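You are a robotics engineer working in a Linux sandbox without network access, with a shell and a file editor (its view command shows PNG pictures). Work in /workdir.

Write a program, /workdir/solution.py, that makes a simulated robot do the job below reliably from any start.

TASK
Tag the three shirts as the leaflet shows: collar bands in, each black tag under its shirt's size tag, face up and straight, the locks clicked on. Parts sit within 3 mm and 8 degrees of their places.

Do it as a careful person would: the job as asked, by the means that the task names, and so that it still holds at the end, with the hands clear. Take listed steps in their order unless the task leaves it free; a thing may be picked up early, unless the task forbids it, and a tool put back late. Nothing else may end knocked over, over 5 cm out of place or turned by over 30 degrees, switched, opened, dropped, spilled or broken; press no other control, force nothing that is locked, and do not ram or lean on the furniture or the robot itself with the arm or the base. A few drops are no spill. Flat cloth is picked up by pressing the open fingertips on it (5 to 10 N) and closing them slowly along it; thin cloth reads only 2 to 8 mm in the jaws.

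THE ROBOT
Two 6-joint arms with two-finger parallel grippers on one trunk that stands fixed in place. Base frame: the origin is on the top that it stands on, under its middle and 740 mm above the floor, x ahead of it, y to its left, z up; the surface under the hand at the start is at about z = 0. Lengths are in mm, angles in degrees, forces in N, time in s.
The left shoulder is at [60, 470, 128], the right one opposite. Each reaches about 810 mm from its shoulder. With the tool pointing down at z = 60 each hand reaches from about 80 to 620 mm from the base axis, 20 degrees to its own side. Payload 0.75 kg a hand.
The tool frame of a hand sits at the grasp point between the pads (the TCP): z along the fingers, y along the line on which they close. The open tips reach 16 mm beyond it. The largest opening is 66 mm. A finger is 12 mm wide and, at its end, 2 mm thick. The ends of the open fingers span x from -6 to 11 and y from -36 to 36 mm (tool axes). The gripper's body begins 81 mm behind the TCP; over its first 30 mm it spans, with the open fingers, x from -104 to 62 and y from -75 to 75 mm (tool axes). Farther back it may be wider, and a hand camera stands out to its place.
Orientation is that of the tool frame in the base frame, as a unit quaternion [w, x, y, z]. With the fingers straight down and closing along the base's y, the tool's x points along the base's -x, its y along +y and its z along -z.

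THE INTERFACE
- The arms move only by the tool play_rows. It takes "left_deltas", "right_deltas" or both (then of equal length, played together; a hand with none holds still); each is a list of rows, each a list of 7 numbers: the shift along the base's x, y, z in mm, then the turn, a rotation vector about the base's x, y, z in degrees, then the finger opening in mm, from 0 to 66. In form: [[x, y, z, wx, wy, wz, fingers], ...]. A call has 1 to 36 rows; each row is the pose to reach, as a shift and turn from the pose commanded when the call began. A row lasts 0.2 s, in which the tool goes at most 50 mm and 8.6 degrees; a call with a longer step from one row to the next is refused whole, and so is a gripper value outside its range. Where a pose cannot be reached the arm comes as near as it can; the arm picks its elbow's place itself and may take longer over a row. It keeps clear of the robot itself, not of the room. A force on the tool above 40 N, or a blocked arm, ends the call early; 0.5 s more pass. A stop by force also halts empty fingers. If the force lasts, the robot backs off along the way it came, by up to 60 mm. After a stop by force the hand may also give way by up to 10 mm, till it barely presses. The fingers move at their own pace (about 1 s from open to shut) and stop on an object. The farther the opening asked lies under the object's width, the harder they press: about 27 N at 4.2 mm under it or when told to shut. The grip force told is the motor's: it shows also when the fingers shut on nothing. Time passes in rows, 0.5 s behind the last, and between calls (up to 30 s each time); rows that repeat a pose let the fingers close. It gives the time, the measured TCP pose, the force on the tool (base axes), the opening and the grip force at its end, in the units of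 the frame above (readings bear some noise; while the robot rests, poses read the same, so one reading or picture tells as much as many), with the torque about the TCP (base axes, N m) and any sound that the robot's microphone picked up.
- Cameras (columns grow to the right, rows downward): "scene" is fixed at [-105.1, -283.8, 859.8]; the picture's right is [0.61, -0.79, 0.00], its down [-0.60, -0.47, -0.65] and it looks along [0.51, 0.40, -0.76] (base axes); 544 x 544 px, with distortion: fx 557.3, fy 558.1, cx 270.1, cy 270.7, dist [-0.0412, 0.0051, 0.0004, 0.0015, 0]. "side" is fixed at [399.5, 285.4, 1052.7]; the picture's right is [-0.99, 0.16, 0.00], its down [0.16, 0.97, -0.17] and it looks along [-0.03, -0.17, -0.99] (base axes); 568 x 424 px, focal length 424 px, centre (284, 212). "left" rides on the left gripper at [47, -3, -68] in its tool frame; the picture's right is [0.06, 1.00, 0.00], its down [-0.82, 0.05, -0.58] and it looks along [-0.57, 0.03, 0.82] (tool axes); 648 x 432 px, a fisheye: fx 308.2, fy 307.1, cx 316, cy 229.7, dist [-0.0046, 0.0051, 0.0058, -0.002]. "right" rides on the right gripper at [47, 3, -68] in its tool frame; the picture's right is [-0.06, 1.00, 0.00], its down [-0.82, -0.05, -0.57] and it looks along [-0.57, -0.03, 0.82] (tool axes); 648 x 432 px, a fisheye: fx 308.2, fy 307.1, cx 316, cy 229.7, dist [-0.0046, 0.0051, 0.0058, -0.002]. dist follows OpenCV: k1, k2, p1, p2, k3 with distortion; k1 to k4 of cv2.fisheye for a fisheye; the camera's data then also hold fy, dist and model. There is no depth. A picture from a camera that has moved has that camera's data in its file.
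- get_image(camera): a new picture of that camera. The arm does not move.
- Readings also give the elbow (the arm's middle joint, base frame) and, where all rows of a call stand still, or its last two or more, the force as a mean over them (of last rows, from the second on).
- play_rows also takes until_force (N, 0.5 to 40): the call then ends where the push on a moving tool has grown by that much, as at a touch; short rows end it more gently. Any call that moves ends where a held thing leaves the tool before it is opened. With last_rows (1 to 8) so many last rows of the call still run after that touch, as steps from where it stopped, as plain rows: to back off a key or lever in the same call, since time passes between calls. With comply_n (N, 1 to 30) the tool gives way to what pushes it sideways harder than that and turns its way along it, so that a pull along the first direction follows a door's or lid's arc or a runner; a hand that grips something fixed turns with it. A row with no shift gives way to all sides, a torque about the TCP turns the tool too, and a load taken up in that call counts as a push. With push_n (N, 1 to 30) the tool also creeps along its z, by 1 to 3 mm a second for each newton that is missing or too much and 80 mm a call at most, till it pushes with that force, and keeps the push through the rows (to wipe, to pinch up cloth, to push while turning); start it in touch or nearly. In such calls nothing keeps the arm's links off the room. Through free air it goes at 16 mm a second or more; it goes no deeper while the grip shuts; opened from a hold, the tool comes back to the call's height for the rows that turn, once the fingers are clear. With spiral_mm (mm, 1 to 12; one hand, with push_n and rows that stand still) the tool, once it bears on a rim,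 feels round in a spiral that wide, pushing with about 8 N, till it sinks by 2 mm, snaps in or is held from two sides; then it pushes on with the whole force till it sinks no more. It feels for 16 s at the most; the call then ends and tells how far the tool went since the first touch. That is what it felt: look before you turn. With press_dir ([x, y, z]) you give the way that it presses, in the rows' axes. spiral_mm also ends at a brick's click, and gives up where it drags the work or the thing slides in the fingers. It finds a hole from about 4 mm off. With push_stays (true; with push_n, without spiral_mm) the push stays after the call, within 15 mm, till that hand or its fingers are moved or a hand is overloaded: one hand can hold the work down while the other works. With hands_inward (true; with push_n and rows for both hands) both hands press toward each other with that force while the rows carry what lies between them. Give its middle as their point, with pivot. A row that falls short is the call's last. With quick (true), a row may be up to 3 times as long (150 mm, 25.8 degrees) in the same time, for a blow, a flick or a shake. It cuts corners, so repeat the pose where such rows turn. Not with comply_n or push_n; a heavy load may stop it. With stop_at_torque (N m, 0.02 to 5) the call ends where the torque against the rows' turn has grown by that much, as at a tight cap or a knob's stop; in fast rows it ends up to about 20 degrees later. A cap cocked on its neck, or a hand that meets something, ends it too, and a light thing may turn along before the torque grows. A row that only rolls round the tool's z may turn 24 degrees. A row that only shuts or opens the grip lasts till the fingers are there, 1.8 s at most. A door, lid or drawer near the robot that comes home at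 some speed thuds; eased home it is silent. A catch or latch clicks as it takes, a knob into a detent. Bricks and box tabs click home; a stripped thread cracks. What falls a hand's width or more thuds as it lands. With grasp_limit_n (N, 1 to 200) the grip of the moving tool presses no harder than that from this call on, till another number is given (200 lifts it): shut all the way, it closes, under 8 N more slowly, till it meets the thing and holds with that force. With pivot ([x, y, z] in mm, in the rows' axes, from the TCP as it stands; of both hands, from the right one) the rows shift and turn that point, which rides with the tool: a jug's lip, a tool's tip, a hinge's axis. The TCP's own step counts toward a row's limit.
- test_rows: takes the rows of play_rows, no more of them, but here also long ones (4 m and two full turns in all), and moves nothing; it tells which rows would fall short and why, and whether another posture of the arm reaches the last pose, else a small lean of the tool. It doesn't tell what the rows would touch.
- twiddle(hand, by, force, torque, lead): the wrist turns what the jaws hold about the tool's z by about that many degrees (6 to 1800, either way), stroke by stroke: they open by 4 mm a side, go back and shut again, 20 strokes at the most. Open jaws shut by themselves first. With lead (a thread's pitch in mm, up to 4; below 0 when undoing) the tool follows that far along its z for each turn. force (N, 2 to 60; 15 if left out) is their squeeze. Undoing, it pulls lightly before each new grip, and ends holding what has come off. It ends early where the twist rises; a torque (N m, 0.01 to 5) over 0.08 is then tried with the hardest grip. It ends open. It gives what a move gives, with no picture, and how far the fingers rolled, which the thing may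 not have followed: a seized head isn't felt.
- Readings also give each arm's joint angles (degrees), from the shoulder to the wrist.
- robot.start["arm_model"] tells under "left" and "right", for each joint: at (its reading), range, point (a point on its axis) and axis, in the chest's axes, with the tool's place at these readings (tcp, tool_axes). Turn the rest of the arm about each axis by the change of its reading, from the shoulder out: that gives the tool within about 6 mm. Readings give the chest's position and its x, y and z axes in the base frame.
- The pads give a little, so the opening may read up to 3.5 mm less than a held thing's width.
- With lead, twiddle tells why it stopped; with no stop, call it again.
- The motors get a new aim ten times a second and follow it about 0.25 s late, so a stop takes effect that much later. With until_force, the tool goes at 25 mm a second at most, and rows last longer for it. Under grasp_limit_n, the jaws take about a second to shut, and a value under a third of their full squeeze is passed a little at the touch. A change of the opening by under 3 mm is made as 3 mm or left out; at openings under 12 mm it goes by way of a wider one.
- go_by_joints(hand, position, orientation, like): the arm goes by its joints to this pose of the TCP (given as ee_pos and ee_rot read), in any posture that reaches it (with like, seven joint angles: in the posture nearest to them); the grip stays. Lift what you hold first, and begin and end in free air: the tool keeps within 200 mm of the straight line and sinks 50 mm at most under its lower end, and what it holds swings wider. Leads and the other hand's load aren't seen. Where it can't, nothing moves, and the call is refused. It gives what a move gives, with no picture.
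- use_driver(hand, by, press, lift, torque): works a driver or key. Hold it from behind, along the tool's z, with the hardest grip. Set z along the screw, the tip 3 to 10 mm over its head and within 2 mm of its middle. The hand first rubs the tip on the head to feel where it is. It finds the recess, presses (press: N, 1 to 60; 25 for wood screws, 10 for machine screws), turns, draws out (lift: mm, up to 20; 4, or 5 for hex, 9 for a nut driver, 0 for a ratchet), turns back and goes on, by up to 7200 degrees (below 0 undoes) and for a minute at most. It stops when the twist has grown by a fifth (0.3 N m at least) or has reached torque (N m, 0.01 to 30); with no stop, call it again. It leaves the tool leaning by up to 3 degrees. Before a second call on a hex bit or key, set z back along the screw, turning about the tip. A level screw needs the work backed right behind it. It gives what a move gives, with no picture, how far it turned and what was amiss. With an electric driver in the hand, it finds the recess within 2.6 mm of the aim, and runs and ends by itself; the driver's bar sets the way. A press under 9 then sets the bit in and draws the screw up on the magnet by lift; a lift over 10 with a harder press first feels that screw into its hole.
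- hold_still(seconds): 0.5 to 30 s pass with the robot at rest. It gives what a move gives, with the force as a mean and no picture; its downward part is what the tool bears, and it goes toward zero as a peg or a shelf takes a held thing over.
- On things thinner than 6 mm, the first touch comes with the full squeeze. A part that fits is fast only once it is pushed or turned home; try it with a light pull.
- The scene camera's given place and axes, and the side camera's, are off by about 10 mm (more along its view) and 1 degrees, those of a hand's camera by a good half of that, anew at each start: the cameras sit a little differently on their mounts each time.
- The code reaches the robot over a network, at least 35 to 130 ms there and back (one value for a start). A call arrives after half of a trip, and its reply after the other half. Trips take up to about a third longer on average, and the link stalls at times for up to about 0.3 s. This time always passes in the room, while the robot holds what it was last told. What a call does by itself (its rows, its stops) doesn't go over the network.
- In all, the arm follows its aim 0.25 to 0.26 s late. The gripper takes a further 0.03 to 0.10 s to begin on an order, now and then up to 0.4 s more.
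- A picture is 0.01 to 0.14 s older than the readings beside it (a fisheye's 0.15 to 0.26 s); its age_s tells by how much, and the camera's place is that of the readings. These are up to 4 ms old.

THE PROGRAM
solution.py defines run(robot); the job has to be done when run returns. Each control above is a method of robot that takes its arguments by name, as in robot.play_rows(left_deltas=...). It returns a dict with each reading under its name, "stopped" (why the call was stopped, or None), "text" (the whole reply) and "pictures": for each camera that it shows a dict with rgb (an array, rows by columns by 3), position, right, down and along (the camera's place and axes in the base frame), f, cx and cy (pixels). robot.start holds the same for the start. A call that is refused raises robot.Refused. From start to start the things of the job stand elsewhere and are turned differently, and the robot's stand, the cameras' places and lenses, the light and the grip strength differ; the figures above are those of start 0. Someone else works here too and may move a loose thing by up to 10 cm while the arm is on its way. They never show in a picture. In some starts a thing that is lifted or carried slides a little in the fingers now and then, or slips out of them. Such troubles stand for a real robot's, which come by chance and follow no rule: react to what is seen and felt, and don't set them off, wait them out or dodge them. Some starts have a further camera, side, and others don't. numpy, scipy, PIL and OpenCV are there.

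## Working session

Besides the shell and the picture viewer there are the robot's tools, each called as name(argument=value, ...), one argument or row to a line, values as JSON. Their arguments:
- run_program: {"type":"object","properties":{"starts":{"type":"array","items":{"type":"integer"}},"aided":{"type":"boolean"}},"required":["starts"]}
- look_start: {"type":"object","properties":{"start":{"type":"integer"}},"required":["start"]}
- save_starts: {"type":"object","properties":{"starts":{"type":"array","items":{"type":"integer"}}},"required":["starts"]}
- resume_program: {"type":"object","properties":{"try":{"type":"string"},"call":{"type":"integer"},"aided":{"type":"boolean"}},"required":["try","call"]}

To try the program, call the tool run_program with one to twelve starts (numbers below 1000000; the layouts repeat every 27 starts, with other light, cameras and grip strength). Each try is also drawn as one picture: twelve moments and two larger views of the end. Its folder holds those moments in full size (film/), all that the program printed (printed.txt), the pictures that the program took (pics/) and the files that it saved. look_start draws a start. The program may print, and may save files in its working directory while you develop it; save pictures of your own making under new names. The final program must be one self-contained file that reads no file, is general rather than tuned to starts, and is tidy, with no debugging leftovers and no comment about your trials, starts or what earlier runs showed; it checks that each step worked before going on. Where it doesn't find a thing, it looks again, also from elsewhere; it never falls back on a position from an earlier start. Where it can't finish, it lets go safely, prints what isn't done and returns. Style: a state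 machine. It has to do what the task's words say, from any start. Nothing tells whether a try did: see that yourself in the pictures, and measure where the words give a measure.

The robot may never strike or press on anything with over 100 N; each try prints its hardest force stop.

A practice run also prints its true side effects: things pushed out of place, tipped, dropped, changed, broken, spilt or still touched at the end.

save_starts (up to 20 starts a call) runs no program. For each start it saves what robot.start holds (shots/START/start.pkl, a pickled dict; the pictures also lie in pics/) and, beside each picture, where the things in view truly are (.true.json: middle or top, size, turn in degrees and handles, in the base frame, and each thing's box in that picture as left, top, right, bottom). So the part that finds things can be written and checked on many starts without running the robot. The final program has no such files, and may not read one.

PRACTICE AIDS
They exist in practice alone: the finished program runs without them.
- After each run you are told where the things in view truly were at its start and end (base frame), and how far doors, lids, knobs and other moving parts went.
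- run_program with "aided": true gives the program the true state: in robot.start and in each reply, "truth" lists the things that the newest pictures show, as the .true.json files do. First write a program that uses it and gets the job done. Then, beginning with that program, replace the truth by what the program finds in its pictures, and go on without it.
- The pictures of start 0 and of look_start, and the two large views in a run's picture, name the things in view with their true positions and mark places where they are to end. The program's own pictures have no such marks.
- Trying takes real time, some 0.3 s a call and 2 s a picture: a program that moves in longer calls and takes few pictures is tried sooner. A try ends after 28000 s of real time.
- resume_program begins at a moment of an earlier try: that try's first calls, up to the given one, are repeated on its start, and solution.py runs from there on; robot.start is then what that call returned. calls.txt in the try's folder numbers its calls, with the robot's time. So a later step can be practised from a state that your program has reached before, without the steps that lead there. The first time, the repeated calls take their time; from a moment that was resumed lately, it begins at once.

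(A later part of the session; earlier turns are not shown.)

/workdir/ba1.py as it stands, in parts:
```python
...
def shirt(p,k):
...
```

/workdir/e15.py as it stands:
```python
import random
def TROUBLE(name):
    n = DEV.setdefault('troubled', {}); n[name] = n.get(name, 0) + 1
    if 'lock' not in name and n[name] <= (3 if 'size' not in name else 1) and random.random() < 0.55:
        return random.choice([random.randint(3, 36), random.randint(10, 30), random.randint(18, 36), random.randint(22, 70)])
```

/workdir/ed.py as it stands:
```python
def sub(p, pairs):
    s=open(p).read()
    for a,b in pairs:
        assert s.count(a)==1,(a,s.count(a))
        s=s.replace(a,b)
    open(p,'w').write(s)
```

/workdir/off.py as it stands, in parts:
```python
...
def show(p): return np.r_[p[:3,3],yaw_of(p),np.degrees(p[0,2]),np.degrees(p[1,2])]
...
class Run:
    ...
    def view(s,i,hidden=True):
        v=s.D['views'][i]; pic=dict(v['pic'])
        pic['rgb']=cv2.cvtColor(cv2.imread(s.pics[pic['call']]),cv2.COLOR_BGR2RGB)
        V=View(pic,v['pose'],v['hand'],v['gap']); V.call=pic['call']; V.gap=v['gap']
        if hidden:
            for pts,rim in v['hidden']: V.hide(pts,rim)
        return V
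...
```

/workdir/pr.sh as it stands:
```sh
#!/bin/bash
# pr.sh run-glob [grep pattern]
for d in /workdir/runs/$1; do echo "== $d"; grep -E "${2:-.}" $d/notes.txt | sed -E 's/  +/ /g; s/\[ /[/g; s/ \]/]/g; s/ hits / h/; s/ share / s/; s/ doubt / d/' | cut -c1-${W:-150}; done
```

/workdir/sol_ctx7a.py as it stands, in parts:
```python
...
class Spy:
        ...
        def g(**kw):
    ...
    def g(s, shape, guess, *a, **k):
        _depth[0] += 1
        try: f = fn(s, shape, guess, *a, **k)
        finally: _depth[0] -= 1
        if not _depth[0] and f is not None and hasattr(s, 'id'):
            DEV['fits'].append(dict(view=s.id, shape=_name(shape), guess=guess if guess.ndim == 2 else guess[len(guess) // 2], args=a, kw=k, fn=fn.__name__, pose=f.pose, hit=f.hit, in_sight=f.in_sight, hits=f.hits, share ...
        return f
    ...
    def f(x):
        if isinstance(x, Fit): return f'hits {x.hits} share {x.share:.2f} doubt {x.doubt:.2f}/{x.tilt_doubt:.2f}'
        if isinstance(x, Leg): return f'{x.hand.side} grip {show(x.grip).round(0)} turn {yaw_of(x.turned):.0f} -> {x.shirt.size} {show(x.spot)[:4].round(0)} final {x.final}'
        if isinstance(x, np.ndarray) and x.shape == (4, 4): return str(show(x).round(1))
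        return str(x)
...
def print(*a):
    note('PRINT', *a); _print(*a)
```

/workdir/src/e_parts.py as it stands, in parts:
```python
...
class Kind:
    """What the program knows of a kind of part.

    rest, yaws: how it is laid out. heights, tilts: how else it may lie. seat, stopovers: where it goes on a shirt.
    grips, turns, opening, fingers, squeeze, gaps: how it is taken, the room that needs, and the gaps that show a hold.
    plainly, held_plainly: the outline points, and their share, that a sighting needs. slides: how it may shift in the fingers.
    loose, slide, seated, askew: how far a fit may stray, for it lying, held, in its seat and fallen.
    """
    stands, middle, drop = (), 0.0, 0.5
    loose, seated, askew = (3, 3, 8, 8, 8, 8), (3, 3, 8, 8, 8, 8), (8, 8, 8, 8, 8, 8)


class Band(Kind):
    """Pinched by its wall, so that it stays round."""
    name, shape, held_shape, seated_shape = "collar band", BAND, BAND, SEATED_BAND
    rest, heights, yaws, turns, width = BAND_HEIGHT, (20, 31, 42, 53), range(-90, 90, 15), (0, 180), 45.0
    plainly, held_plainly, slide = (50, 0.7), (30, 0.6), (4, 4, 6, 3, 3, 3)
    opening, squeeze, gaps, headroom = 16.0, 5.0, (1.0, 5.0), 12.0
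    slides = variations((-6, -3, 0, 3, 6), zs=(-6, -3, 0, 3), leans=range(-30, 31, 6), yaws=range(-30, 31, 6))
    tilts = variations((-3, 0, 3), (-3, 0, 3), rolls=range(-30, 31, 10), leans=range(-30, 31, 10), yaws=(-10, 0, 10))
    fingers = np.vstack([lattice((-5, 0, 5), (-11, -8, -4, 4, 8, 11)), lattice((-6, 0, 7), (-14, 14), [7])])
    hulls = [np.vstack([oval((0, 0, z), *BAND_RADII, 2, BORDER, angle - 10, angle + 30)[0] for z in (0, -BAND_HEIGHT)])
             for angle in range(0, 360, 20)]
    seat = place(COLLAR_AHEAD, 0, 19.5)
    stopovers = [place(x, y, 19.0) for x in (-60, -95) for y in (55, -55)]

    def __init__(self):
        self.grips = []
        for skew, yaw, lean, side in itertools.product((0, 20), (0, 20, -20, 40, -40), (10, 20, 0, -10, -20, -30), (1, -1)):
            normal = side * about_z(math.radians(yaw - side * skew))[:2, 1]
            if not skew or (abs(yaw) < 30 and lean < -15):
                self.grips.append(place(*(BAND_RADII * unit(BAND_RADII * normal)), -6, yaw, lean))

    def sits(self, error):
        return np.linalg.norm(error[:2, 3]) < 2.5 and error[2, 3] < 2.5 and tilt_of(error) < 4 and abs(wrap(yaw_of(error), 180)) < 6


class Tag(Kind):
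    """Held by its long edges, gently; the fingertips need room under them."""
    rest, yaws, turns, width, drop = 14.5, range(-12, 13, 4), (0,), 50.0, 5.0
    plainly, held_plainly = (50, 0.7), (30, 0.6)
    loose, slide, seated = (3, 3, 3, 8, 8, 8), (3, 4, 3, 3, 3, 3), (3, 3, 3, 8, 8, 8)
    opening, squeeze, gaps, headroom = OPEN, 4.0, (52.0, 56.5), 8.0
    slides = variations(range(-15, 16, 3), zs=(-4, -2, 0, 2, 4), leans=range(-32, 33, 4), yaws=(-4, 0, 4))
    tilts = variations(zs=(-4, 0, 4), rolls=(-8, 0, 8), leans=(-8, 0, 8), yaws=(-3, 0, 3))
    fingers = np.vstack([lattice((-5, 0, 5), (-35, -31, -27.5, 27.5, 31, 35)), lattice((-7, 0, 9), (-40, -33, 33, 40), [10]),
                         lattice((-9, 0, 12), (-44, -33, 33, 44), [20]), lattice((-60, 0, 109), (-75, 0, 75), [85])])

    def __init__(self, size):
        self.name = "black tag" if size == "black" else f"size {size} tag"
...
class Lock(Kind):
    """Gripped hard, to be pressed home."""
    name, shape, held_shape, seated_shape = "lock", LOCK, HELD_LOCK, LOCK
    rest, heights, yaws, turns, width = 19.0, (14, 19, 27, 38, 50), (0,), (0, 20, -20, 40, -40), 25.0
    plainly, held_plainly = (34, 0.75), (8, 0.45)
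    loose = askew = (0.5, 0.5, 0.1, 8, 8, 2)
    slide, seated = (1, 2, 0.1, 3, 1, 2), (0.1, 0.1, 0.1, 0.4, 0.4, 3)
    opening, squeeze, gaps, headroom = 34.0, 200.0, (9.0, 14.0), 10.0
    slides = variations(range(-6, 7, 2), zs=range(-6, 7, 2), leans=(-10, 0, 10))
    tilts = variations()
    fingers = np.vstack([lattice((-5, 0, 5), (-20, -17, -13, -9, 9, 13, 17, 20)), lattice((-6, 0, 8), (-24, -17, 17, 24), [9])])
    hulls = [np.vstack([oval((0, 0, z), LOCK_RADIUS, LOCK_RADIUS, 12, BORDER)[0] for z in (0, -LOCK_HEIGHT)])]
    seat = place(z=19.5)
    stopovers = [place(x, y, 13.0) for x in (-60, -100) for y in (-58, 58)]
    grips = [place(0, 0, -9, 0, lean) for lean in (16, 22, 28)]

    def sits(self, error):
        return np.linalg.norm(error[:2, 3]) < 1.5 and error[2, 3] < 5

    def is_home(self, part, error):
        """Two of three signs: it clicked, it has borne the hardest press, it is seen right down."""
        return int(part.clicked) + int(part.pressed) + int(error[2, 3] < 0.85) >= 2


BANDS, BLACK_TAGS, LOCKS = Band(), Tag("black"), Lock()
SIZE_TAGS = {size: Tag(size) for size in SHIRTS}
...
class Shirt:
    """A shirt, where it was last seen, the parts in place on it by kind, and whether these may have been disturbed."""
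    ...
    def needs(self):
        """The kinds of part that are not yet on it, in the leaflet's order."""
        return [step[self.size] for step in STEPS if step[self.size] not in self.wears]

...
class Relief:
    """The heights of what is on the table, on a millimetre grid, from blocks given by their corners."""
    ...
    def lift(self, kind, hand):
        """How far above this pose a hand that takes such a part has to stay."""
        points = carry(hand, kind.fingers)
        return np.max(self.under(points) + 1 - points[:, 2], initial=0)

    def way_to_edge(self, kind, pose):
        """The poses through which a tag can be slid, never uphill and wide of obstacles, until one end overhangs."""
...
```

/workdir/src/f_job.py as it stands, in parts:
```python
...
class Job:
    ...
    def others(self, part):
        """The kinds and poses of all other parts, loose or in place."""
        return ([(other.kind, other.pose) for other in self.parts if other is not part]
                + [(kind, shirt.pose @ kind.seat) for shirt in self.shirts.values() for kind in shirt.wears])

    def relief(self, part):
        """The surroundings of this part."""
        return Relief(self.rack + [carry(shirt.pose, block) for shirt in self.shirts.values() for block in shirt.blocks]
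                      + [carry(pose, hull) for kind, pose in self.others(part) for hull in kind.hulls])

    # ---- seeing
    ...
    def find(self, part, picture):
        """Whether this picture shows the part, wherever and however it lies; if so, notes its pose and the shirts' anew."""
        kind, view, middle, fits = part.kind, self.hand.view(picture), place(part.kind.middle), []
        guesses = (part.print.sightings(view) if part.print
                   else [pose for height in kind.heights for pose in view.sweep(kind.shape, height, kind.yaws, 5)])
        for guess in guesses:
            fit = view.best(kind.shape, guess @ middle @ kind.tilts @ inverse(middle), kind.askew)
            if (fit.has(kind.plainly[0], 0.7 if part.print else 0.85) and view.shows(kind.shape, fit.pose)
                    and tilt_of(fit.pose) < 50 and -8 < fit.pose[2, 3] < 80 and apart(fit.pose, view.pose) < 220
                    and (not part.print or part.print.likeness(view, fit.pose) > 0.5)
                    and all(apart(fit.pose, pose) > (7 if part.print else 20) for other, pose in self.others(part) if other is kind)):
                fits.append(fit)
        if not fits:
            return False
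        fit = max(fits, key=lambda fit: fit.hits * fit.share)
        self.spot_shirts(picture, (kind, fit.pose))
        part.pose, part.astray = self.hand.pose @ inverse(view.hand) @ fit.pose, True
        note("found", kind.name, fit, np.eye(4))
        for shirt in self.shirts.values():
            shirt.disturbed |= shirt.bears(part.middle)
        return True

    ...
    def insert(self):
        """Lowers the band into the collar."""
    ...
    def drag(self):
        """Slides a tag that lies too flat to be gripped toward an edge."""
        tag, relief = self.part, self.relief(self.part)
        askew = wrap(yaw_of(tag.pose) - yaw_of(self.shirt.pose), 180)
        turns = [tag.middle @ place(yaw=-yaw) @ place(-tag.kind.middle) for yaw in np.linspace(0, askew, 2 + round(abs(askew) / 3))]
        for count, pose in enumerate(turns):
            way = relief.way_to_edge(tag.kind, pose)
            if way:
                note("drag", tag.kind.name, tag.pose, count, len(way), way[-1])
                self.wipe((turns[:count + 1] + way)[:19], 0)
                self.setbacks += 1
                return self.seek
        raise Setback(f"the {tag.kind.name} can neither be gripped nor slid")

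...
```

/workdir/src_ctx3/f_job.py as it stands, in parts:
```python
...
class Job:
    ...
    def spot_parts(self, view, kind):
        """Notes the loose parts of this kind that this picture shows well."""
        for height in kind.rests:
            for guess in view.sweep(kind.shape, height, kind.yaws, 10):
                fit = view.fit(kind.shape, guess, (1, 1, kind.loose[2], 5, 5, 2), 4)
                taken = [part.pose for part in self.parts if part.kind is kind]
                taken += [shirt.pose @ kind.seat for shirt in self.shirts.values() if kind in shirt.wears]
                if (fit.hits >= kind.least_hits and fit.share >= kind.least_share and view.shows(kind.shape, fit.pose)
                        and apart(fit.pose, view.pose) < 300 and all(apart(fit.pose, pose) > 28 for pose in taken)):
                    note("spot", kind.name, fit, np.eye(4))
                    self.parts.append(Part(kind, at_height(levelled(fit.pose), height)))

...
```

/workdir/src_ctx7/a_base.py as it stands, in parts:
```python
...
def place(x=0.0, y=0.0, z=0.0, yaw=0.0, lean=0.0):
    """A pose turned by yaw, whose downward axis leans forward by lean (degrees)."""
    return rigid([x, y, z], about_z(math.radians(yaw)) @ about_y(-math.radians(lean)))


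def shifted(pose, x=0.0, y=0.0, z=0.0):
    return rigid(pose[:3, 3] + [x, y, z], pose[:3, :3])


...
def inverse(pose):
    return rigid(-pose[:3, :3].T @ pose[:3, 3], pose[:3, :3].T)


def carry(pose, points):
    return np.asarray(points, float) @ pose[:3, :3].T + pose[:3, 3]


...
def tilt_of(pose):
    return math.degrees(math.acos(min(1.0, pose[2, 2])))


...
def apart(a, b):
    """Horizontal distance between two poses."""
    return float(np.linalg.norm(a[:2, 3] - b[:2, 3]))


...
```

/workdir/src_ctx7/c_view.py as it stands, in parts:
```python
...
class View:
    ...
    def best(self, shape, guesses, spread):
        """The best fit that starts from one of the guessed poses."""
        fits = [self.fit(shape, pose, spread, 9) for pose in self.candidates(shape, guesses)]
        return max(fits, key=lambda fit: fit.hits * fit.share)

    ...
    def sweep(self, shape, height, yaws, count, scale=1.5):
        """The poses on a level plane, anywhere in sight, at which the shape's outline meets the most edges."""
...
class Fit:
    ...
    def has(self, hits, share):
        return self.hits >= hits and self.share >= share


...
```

View /workdir/v/a.png

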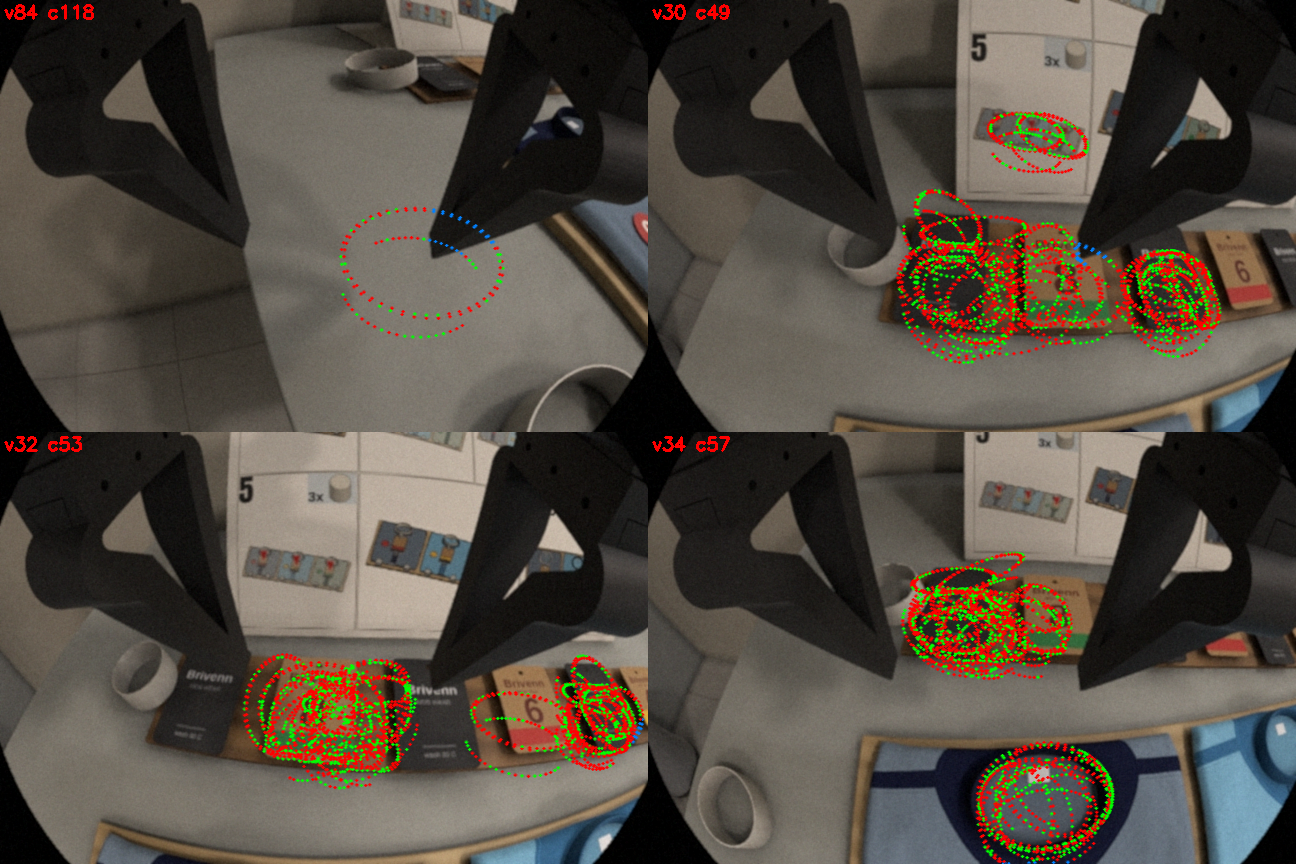

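```bash
cd /workdir && python3 - <<'E'
from ed import sub
sub('src/e_parts.py', [
('''    plainly, held_plainly: the outline points, and their share, that a sighting needs. slides: how it may shift in the fingers.
''','''    plainly, held_plainly, found_plainly: the outline points, and their share, that it needs laid out, held and fallen.
    slides: how it may shift in the fingers. berth: how far fingers that take another part stay above it.
'''),
('''    stands, middle, drop = (), 0.0, 0.5
''','''    stands, middle, drop, berth = (), 0.0, 0.5, 0.0
'''),
('''    plainly, held_plainly, slide = (50, 0.7), (30, 0.6), (4, 4, 6, 3, 3, 3)
''','''    plainly, held_plainly, found_plainly, slide = (50, 0.7), (30, 0.6), (50, 0.73), (4, 4, 6, 3, 3, 3)
'''),
('''    rest, yaws, turns, width, drop = 14.5, range(-12, 13, 4), (0,), 50.0, 5.0
    plainly, held_plainly = (50, 0.7), (30, 0.6)
''','''    rest, yaws, turns, width, drop, berth = 14.5, range(-12, 13, 4), (0,), 50.0, 5.0, 3.0
    plainly, held_plainly, found_plainly = (50, 0.7), (30, 0.6), (45, 0.65)
'''),
('''    plainly, held_plainly = (34, 0.75), (8, 0.45)
''','''    plainly, held_plainly, found_plainly = (34, 0.75), (8, 0.45), (34, 0.82)
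'''),
])
sub('src/f_job.py', [
('''[carry(pose, hull) for kind, pose in self.others(part) for hull in kind.hulls])''',
 '''[carry(shifted(pose, z=kind.berth), hull) for kind, pose in self.others(part) for hull in kind.hulls])'''),
('view.sweep(kind.shape, height, kind.yaws, 5)','view.sweep(kind.shape, height, kind.yaws, 10)'),
('fit.has(kind.plainly[0], 0.7 if part.print else 0.85) and','fit.has(*kind.found_plainly) and'),
])
E
grep -E "^c(26[0-9]|27[0-9]) " runs/043_start0/notes.txt | grep -E "part|gap|held" | sed -E 's/  +/ /g' | cut -c1-140
W=150 ./pr.sh 043_start18 'size 6|PRINT|drag' | tail -22
python3 - <<'E'
import sys; sys.path.insert(0,'/workdir')
from off import *
sh=Shirt(4); sh.pose=place(331,41,22.5,-2)
black=sh.pose@BLACK_TAGS.seat
k=SIZE_TAGS[8]
for name,pose in (('on pin tip',place(324.4,45.2,39.7,-1.6,10.2)),('flat on black',sh.pose@place(-12,4,3.9)),('flat on black, back',sh.pose@place(-45,4,3.9))):
  for berth in (0,3):
    rel=Relief([carry(sh.pose,b) for b in sh.blocks]+[carry(sh.pose@BANDS.seat,h) for h in BANDS.hulls]+[carry(shifted(black,z=berth),h) for h in BLACK_TAGS.hulls])
    L=[round(float(rel.lift(k,pose@g)),1) for g in k.grips]
    w=rel.way_to_edge(k,pose)
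    print(name,berth,L[:5],'min',min(L),[ (round(g[0,3]),l) for g,l in zip(k.grips,L) if l<=1.5][:3],'way',len(w), show(inverse(sh.pose)@w[-1])[:3] if w else '')
E
```

```text
c263 v102 part size 8 tag hits 90 share 0.97 doubt 0.21/0.75 [ 0.4 1.4 -0.6 -0.5 0.3 0.1]
c265 v103 part size 8 tag hits 106 share 1.00 doubt 0.12/0.43 [ 0.3 0.5 -0.2 0.1 -0.1 -0.1]
c268 v103 gap 55.0 size 8 tag 1.6
c270 v104 held size 8 tag hits 82 share 0.92 doubt 0.11/0.29 [ 0.4 -0.5 -1.5 -1. 3.2 1.1]
c272 v105 held size 8 tag hits 86 share 0.97 doubt 0.12/0.29 [-0.1 -0. 0. -0. 0.1 0.1]
c274 v106 held size 8 tag hits 75 share 0.84 doubt 0.13/0.28 [-0. 0. 0. 0. -0. -0.]
c279 v107 held size 8 tag hits 79 share 0.89 doubt 0.13/0.28 [ 0.1 -0. 0.1 0. -0.3 -0.1]
c371 v127 part size 6 tag h87 s0.99 d0.14/0.64 [-0.1 0.3 -0.1 0. -0.1 -0.2]
c375 v127 gap 0.0 size 6 tag 4.6
c375 v127 PRINT Setback: the fingers missed the size 6 tag
c380 v129 found size 6 tag h106 s1.00 d0.49/1.13 [491.4 69.1 15.6 4.2 -8.3 -7.7]
c380 v129 choose size 6 tag left grip [-1. 0. -6. -0. -2. 0.] turn -0 -> 6 [0. 0. 4. -0.] final True
c382 v130 part size 6 tag h91 s0.99 d0.32/1.13 [-0.3 -0.2 -0.1 -0. 0.3 -0.5]
c382 v130 drag size 6 tag [491.1 68.9 15.4 4.2 -8. -8.2] 0 8 [503.1 100.9 15.4 4.2 -8. -8.2]
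c384 v131 part size 6 tag h106 s1.00 d0.20/0.73 [-0.2 0.2 -0.5 -0. 0.2 -0.2]
c393 v133 found size 6 tag h106 s1.00 d0.58/2.01 [494.9 89.2 25.1 1.4 -20. -0.2]
c393 v133 choose size 6 tag left grip [-5. 0. -6. -0. -10. 0.] turn -0 -> 6 [0. 0. 4. -0.] final True
c395 v134 part size 6 tag h66 s1.00 d0.48/1.12 [-0.5 0.4 -0.4 -0.1 0.1 -0.1]
c397 v135 part size 6 tag h80 s0.87 d0.21/0.99 [0.3 0.4 -0. -0. 0.1 0.9]
c399 v135 gap 55.0 size 6 tag 0.0
c401 v136 held size 6 tag h74 s0.96 d0.13/0.54 [-1.1 -0.9 -0.7 -0.4 1.1 -1.3]
c404 v137 held size 6 tag h74 s0.96 d0.12/0.60 [0. 0.1 0.1 0. -0.2 0.2]
c406 v138 held size 6 tag h75 s0.97 d0.13/0.63 [-0. -0. -0. -0. 0.1 0.]
c409 v139 held size 6 tag h73 s0.95 d0.12/0.58 [0. 0. 0.1 0. -0.1 -0.1]
c415 v141 check size 6 tag h101 s0.95 d0.31/0.85 [1.3 -1.1 -0.3 0.3 -0.2 0.4] [([283.0, 286.0, 25.0], -93.0, 0)]
c489 v162 check size 6 tag h91 s1.00 d0.34/0.85 [1.3 -1.1 -0.3 0.4 -0.3 0.2] [([282.0, 286.0, 25.0], -93.0, 0)]
c558 v180 PRINT Shirt 6 is tagged.
c558 v180 PRINT Shirt 4 is tagged.
c558 v180 PRINT Shirt 8 is tagged.
on pin tip 0 [0.6, 1.0, 1.4, 3.5, 5.3] min 0.0 [(-33, 0.6), (-33, 1.0), (-33, 1.4)] way 24 [-102.68    0.62   17.2 ]
on pin tip 3 [3.6, 4.0, 4.4, 6.5, 8.3] min 0.0 [(-21, 1.0), (-21, 0.3), (-5, 0.0)] way 6 [-30.45  -4.87  17.2 ]
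flat on black 0 [7.3, 7.8, 8.2, 8.2, 8.2] min 6.1 [] way 23 [-103.94    0.79    3.9 ]
flat on black 3 [10.3, 10.8, 11.2, 11.2, 11.2] min 9.1 [] way 5 [-31.99   3.3    3.9 ]
flat on black, back 0 [7.3, 7.8, 8.2, 5.1, 5.1] min 3.0 [] way 14 [-100.97    2.05    3.9 ]
flat on black, back 3 [10.3, 10.8, 11.2, 5.1, 5.1] min 3.0 [] way 2 [-37.     4.28   3.9 ]
```

```bash
cd /workdir && python3 - <<'E'
from ed import sub
sub('src/f_job.py', [
('''    def relief(self, part):
        """The surroundings of this part."""
        return Relief(self.rack + [carry(shirt.pose, block) for shirt in self.shirts.values() for block in shirt.blocks]
                      + [carry(shifted(pose, z=kind.berth), hull) for kind, pose in self.others(part) for hull in kind.hulls])
''','''    def relief(self, part, gripping=True):
        """The surroundings of this part, for gripping it or for sliding it."""
        blocks = self.rack + [carry(shirt.pose, block) for shirt in self.shirts.values() for block in shirt.blocks]
        for kind, pose in self.others(part):
            blocks += [carry(shifted(pose, z=kind.berth * gripping), hull) for hull in kind.hulls]
        return Relief(blocks)
'''),
('tag, relief = self.part, self.relief(self.part)','tag, relief = self.part, self.relief(self.part, gripping=False)'),
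])
E
python3 - <<'E'
import sys; sys.path.insert(0,'/workdir')
from off import *
R=Run('043_start26'); k=BANDS
for v in (29,30,31,32,33,34,35,36):
    V=R.view(v,False); t=time.time()
    fits=[V.best(k.shape,g@k.tilts,k.askew) for h in k.heights for g in V.sweep(k.shape,h,k.yaws,10)]
    ok=[f for f in fits if f.has(*k.found_plainly) and tilt_of(f.pose)<50 and apart(f.pose,V.pose)<220]
    b=max(ok,key=lambda f:f.hits*f.share) if ok else None
    false=max([f.share for f in fits if f.hits>=50 and np.hypot(f.pose[0,3]-511,f.pose[1,3]-408)>25 and f.pose[1,3]<440],default=0)
    print(v,V.pose[:2,3].round(),(b.hits,round(b.share,2),show(b.pose).round()) if b else None,'best false %.2f'%false,'%.0fs'%(time.time()-t))
E
python3 plan.py > v/plan_new.txt 2>&1; diff <(sed -E 's/ [0-9]+s$//' v/plan_old.txt) <(sed -E 's/ [0-9]+s$//' v/plan_new.txt) | cut -c1-200; ./mk.sh e15.py
```

```text
29 [398. 246.] None best false 0.41 3s
30 [398. 316.] None best false 0.44 3s
31 [395. 316.] None best false 0.42 3s
32 [395. 247.] None best false 0.51 3s
33 [397. 387.] (104, np.float64(0.76), array([512., 406.,  28., -36.,   1.,  15.])) best false 0.38 3s
34 [342. 316.] (79, np.float64(0.82), array([316., 489.,  21., -22.,   0.,   1.])) best false 0.43 3s
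35 [342. 246.] None best false 0.57 3s
36 [395. 385.] (101, np.float64(0.74), array([512., 406.,  27., -35.,   0.,  15.])) best false 0.41 3s
```

run_program(
  starts=[0,26,9,13,23],
  aided=true,
)

```text
start 0: the program ran to its end; ended at 848 s after 438 calls; force stops 0; side effects: none; picture: runs/044_start0/film.png
truly, at the start (base frame, mm): shirt board middle [294.0, 43.0, 20.0], turned -92.0 degrees; collar band middle [208.0, 466.0, 10.0], turned -82.0 degrees; black hang tag middle [505.0, 344.0, 14.0], turned -91.0 degrees; size six tag middle [502.0, 98.0, 14.0], turned -91.0 degrees; collar band middle [288.0, 494.0, 10.0], turned -81.0 degrees; black hang tag middle [502.0, 180.0, 14.0], turned -91.0 degrees; size four tag middle [501.0, -66.0, 14.0], turned -91.0 degrees; collar band middle [481.0, 470.0, 10.0], turned -94.0 degrees; black hang tag middle [498.0, 16.0, 14.0], turned -91.0 degrees; size eight tag middle [503.0, 262.0, 14.0], turned -91.0 degrees; tag lock middle [516.0, -146.0, 12.0], turned 89.0 degrees; tag lock middle [479.0, -187.0, 12.0], turned 89.0 degrees; tag lock middle [514.0, -230.0, 12.0], turned 89.0 degrees; tag rack middle [502.0, 64.0, 7.0], turned -91.0 degrees; thumb nut middle [310.0, -425.0, 7.0], turned 90.0 degrees; eyelet middle [370.0, -425.0, 8.0], turned 90.0 degrees
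truly, at the end (base frame, mm): shirt board middle [293.0, 43.0, 20.0], turned -92.0 degrees; collar band middle [368.0, -174.0, 32.0], turned -91.0 degrees; black hang tag middle [303.0, 256.0, 25.0], turned -95.0 degrees; size six tag middle [307.0, 256.0, 25.0], turned -93.0 degrees; collar band middle [386.0, 252.0, 32.0], turned -92.0 degrees; black hang tag middle [294.0, 43.0, 25.0], turned -92.0 degrees; size four tag middle [301.0, 43.0, 25.0], turned -93.0 degrees; collar band middle [377.0, 39.0, 32.0], turned -93.0 degrees; black hang tag middle [284.0, -169.0, 25.0], turned -93.0 degrees; size eight tag middle [288.0, -170.0, 25.0], turned -93.0 degrees; tag lock middle [339.0, 254.0, 35.0], turned 87.0 degrees; tag lock middle [330.0, 41.0, 35.0], turned 87.0 degrees; tag lock middle [322.0, -172.0, 35.0], turned 88.0 degrees; thumb nut middle [310.0, -425.0, 7.0], turned 90.0 degrees; thumb nut middle [250.0, -425.0, 7.0], turned 90.0 degrees; eyelet middle [370.0, -425.0, 8.0], turned 90.0 degrees
Setback: the left arm was stopped: HARNESS: the held thing left the tool
Setback: the right arm was stopped: HARNESS: the held thing left the tool
Setback: the left arm was stopped: HARNESS: the held thing left the tool
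The black tag does not yet sit right on shirt 6.
Setback: the left arm was stopped: HARNESS: the held thing left the tool
Setback: the left arm was stopped: HARNESS: the held thing left the tool
Setback: the left arm was stopped: HARNESS: the held thing left the tool
Shirt 6 is tagged.
Shirt 4 is tagged.
Shirt 8 is tagged.

start 26: the program ran to its end; ended at 915 s after 464 calls; force stops 0; side effects: none; picture: runs/044_start26/film.png
truly, at the start (base frame, mm): shirt board middle [288.0, 69.0, 20.0], turned -86.0 degrees; collar band middle [216.0, 470.0, 10.0], turned -106.0 degrees; black hang tag middle [499.0, 350.0, 14.0], turned -90.0 degrees; size six tag middle [501.0, 104.0, 14.0], turned -90.0 degrees; collar band middle [310.0, 494.0, 10.0], turned -114.0 degrees; black hang tag middle [499.0, 186.0, 14.0], turned -90.0 degrees; size four tag middle [503.0, -60.0, 14.0], turned -90.0 degrees; collar band middle [504.0, 453.0, 10.0], turned -124.0 degrees; black hang tag middle [499.0, 22.0, 14.0], turned -90.0 degrees; size eight tag middle [499.0, 268.0, 14.0], turned -90.0 degrees; tag lock middle [520.0, -140.0, 12.0], turned 90.0 degrees; tag lock middle [484.0, -182.0, 12.0], turned 90.0 degrees; tag lock middle [520.0, -224.0, 12.0], turned 90.0 degrees; tag rack middle [502.0, 70.0, 7.0], turned -90.0 degrees; tagging leaflet middle [674.0, 146.0, 133.0], turned -87.0 degrees; eyelet middle [370.0, -425.0, 8.0], turned 90.0 degrees
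truly, at the end (base frame, mm): shirt board middle [288.0, 69.0, 20.0], turned -86.0 degrees; collar band middle [371.0, 75.0, 32.0], turned -86.0 degrees; black hang tag middle [271.0, 282.0, 25.0], turned -86.0 degrees; size six tag middle [278.0, 283.0, 25.0], turned -86.0 degrees; collar band middle [355.0, 288.0, 32.0], turned -87.0 degrees; black hang tag middle [286.0, 67.0, 25.0], turned -85.0 degrees; size four tag middle [297.0, 69.0, 25.0], turned -86.0 degrees; collar band middle [387.0, -138.0, 32.0], turned -86.0 degrees; black hang tag middle [303.0, -144.0, 25.0], turned -86.0 degrees; size eight tag middle [307.0, -143.0, 25.0], turned -86.0 degrees; tag lock middle [308.0, 284.0, 35.0], turned 94.0 degrees; tag lock middle [325.0, 72.0, 35.0], turned 114.0 degrees; tag lock middle [341.0, -141.0, 35.0], turned 115.0 degrees; thumb nut middle [310.0, -425.0, 7.0], turned 90.0 degrees; thumb nut middle [250.0, -425.0, 7.0], turned 90.0 degrees; eyelet middle [370.0, -425.0, 8.0], turned 90.0 degrees
Setback: the collar band is not where it was
Setback: the left arm was stopped: HARNESS: the held thing left the tool
Setback: the right arm was stopped: HARNESS: the held thing left the tool
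Setback: the left arm was stopped: HARNESS: the held thing left the tool
Setback: the left arm was stopped: HARNESS: the held thing left the tool
Shirt 6 is tagged.
Shirt 4 is tagged.
Shirt 8 is tagged.

start 9: the program ran to its end; ended at 1275 s after 574 calls; force stops 0; side effects: none; picture: runs/044_start9/film.png
truly, at the start (base frame, mm): shirt board middle [265.0, 51.0, 20.0], turned -88.0 degrees; collar band middle [196.0, 497.0, 10.0], turned -90.0 degrees; black hang tag middle [487.0, 374.0, 14.0], turned -90.0 degrees; size six tag middle [490.0, 128.0, 14.0], turned -90.0 degrees; collar band middle [293.0, 480.0, 10.0], turned -99.0 degrees; black hang tag middle [488.0, 210.0, 14.0], turned -90.0 degrees; size four tag middle [493.0, -36.0, 14.0], turned -90.0 degrees; collar band middle [374.0, 439.0, 10.0], turned -93.0 degrees; black hang tag middle [489.0, 46.0, 14.0], turned -90.0 degrees; size eight tag middle [487.0, 292.0, 14.0], turned -90.0 degrees; tag lock middle [511.0, -116.0, 12.0], turned 90.0 degrees; tag lock middle [475.0, -158.0, 12.0], turned 90.0 degrees; tag lock middle [511.0, -200.0, 12.0], turned 90.0 degrees; tag rack middle [492.0, 94.0, 7.0], turned -90.0 degrees; thumb nut middle [250.0, -425.0, 7.0], turned 90.0 degrees; thumb nut middle [310.0, -425.0, 7.0], turned 90.0 degrees
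truly, at the end (base frame, mm): shirt board middle [264.0, 50.0, 20.0], turned -88.0 degrees; collar band middle [341.0, 265.0, 32.0], turned -88.0 degrees; black hang tag middle [257.0, 262.0, 25.0], turned -88.0 degrees; size six tag middle [263.0, 264.0, 25.0], turned -89.0 degrees; collar band middle [348.0, 54.0, 32.0], turned -88.0 degrees; black hang tag middle [264.0, 50.0, 25.0], turned -89.0 degrees; size four tag middle [272.0, 51.0, 25.0], turned -88.0 degrees; collar band middle [355.0, -161.0, 32.0], turned -88.0 degrees; black hang tag middle [270.0, -161.0, 25.0], turned -90.0 degrees; size eight tag middle [275.0, -163.0, 25.0], turned -88.0 degrees; tag lock middle [295.0, 264.0, 35.0], turned 92.0 degrees; tag lock middle [301.0, 51.0, 35.0], turned 92.0 degrees; tag lock middle [308.0, -161.0, 35.0], turned 90.0 degrees; thumb nut middle [310.0, -425.0, 7.0], turned 90.0 degrees; thumb nut middle [250.0, -425.0, 7.0], turned 90.0 degrees; eyelet middle [370.0, -425.0, 8.0], turned 90.0 degrees
Setback: the left arm was stopped: HARNESS: the held thing left the tool
Setback: the collar band is lost
Setback: the left arm was stopped: HARNESS: the held thing left the tool
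Setback: no collar band is in sight and in reach
Setback: no collar band is in sight and in reach
Setback: the left arm was stopped: HARNESS: the held thing left the tool
Setback: the right arm was stopped: HARNESS: the held thing left the tool
The black tag does not yet sit right on shirt 8.
The black tag does not yet sit right on shirt 8.
Shirt 6 is tagged.
Shirt 4 is tagged.
Shirt 8 is tagged.

start 13: the program ran to its end; ended at 862 s after 444 calls; force stops 0; side effects: none; picture: runs/044_start13/film.png
truly, at the start (base frame, mm): shirt board middle [281.0, 172.0, 20.0], turned -95.0 degrees; collar band middle [137.0, 586.0, 10.0], turned -95.0 degrees; black hang tag middle [499.0, 450.0, 14.0], turned -90.0 degrees; size six tag middle [501.0, 204.0, 14.0], turned -90.0 degrees; collar band middle [225.0, 584.0, 10.0], turned -102.0 degrees; black hang tag middle [499.0, 286.0, 14.0], turned -90.0 degrees; size four tag middle [503.0, 40.0, 14.0], turned -90.0 degrees; collar band middle [428.0, 578.0, 10.0], turned -55.0 degrees; black hang tag middle [499.0, 122.0, 14.0], turned -90.0 degrees; size eight tag middle [499.0, 368.0, 14.0], turned -90.0 degrees; tag lock middle [520.0, -40.0, 12.0], turned 90.0 degrees; tag lock middle [484.0, -82.0, 12.0], turned 90.0 degrees; tag lock middle [520.0, -124.0, 12.0], turned 90.0 degrees; square post middle [455.0, -725.0, 94.0], turned -90.0 degrees; white string cone middle [460.0, -648.0, 58.0], turned 90.0 degrees; red string cone middle [460.0, -560.0, 58.0], turned 90.0 degrees
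truly, at the end (base frame, mm): shirt board middle [281.0, 173.0, 20.0], turned -95.0 degrees; collar band middle [343.0, -47.0, 32.0], turned -96.0 degrees; black hang tag middle [300.0, 385.0, 25.0], turned -96.0 degrees; size six tag middle [306.0, 383.0, 25.0], turned -96.0 degrees; collar band middle [363.0, 164.0, 32.0], turned -95.0 degrees; black hang tag middle [280.0, 174.0, 25.0], turned -95.0 degrees; size four tag middle [289.0, 173.0, 25.0], turned -95.0 degrees; collar band middle [384.0, 377.0, 32.0], turned -96.0 degrees; black hang tag middle [261.0, -41.0, 25.0], turned -95.0 degrees; size eight tag middle [264.0, -38.0, 25.0], turned -96.0 degrees; tag lock middle [317.0, 169.0, 35.0], turned 124.0 degrees; tag lock middle [337.0, 381.0, 35.0], turned 86.0 degrees; tag lock middle [298.0, -43.0, 35.0], turned 85.0 degrees; thumb nut middle [310.0, -325.0, 7.0], turned 90.0 degrees; thumb nut middle [250.0, -325.0, 7.0], turned 90.0 degrees; eyelet middle [370.0, -325.0, 8.0], turned 90.0 degrees
Setback: the left arm was stopped: HARNESS: the held thing left the tool
Setback: the left arm was stopped: HARNESS: the held thing left the tool
Setback: the left arm was stopped: HARNESS: the held thing left the tool
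Setback: the right arm was stopped: HARNESS: the held thing left the tool
Setback: the right arm was stopped: HARNESS: the held thing left the tool
Shirt 6 is tagged.
Shirt 4 is tagged.
Shirt 8 is tagged.

start 23: the program ran to its end; ended at 1096 s after 564 calls; force stops 0; side effects: none; picture: runs/044_start23/film.png
truly, at the start (base frame, mm): shirt board middle [273.0, 62.0, 20.0], turned -92.0 degrees; collar band middle [201.0, 454.0, 10.0], turned -92.0 degrees; black hang tag middle [488.0, 448.0, 14.0], turned -89.0 degrees; size six tag middle [492.0, 202.0, 14.0], turned -89.0 degrees; collar band middle [293.0, 482.0, 10.0], turned -86.0 degrees; black hang tag middle [489.0, 284.0, 14.0], turned -89.0 degrees; size four tag middle [496.0, 38.0, 14.0], turned -89.0 degrees; collar band middle [396.0, 476.0, 10.0], turned -97.0 degrees; black hang tag middle [491.0, 120.0, 14.0], turned -89.0 degrees; size eight tag middle [488.0, 366.0, 14.0], turned -89.0 degrees; tag lock middle [514.0, -42.0, 12.0], turned 91.0 degrees; tag lock middle [478.0, -84.0, 12.0], turned 91.0 degrees; tag lock middle [515.0, -126.0, 12.0], turned 91.0 degrees; tag rack middle [494.0, 168.0, 7.0], turned -89.0 degrees; tagging leaflet middle [681.0, 77.0, 133.0], turned -86.0 degrees; eyelet middle [370.0, -425.0, 8.0], turned 90.0 degrees
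truly, at the end (base frame, mm): shirt board middle [273.0, 63.0, 20.0], turned -92.0 degrees; collar band middle [347.0, -152.0, 32.0], turned -92.0 degrees; black hang tag middle [282.0, 275.0, 25.0], turned -92.0 degrees; size six tag middle [287.0, 276.0, 25.0], turned -92.0 degrees; collar band middle [365.0, 272.0, 32.0], turned -93.0 degrees; black hang tag middle [273.0, 64.0, 25.0], turned -93.0 degrees; size four tag middle [280.0, 63.0, 25.0], turned -92.0 degrees; collar band middle [356.0, 58.0, 32.0], turned -93.0 degrees; black hang tag middle [264.0, -150.0, 25.0], turned -93.0 degrees; size eight tag middle [267.0, -150.0, 25.0], turned -92.0 degrees; tag lock middle [319.0, 274.0, 35.0], turned 66.0 degrees; tag lock middle [310.0, 61.0, 35.0], turned 109.0 degrees; tag lock middle [301.0, -152.0, 35.0], turned 109.0 degrees; thumb nut middle [310.0, -425.0, 7.0], turned 90.0 degrees; eyelet middle [370.0, -425.0, 8.0], turned 90.0 degrees; thumb nut middle [250.0, -425.0, 7.0], turned 90.0 degrees
Setback: the left arm was stopped: HARNESS: the held thing left the tool
Setback: the right arm was stopped: HARNESS: the held thing left the tool
Setback: the collar band is not where it was
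Setback: the left arm was stopped: HARNESS: the held thing left the tool
Setback: the right arm was stopped: HARNESS: the held thing left the tool
Setback: the left arm was stopped: HARNESS: the held thing left the tool
Setback: the left arm was stopped: HARNESS: the held thing left the tool
Setback: the size 4 tag does not go onto the pin
Setback: the size 4 tag does not go onto the pin
Shirt 6 is tagged.
Shirt 4 is tagged.
Shirt 8 is tagged.
```

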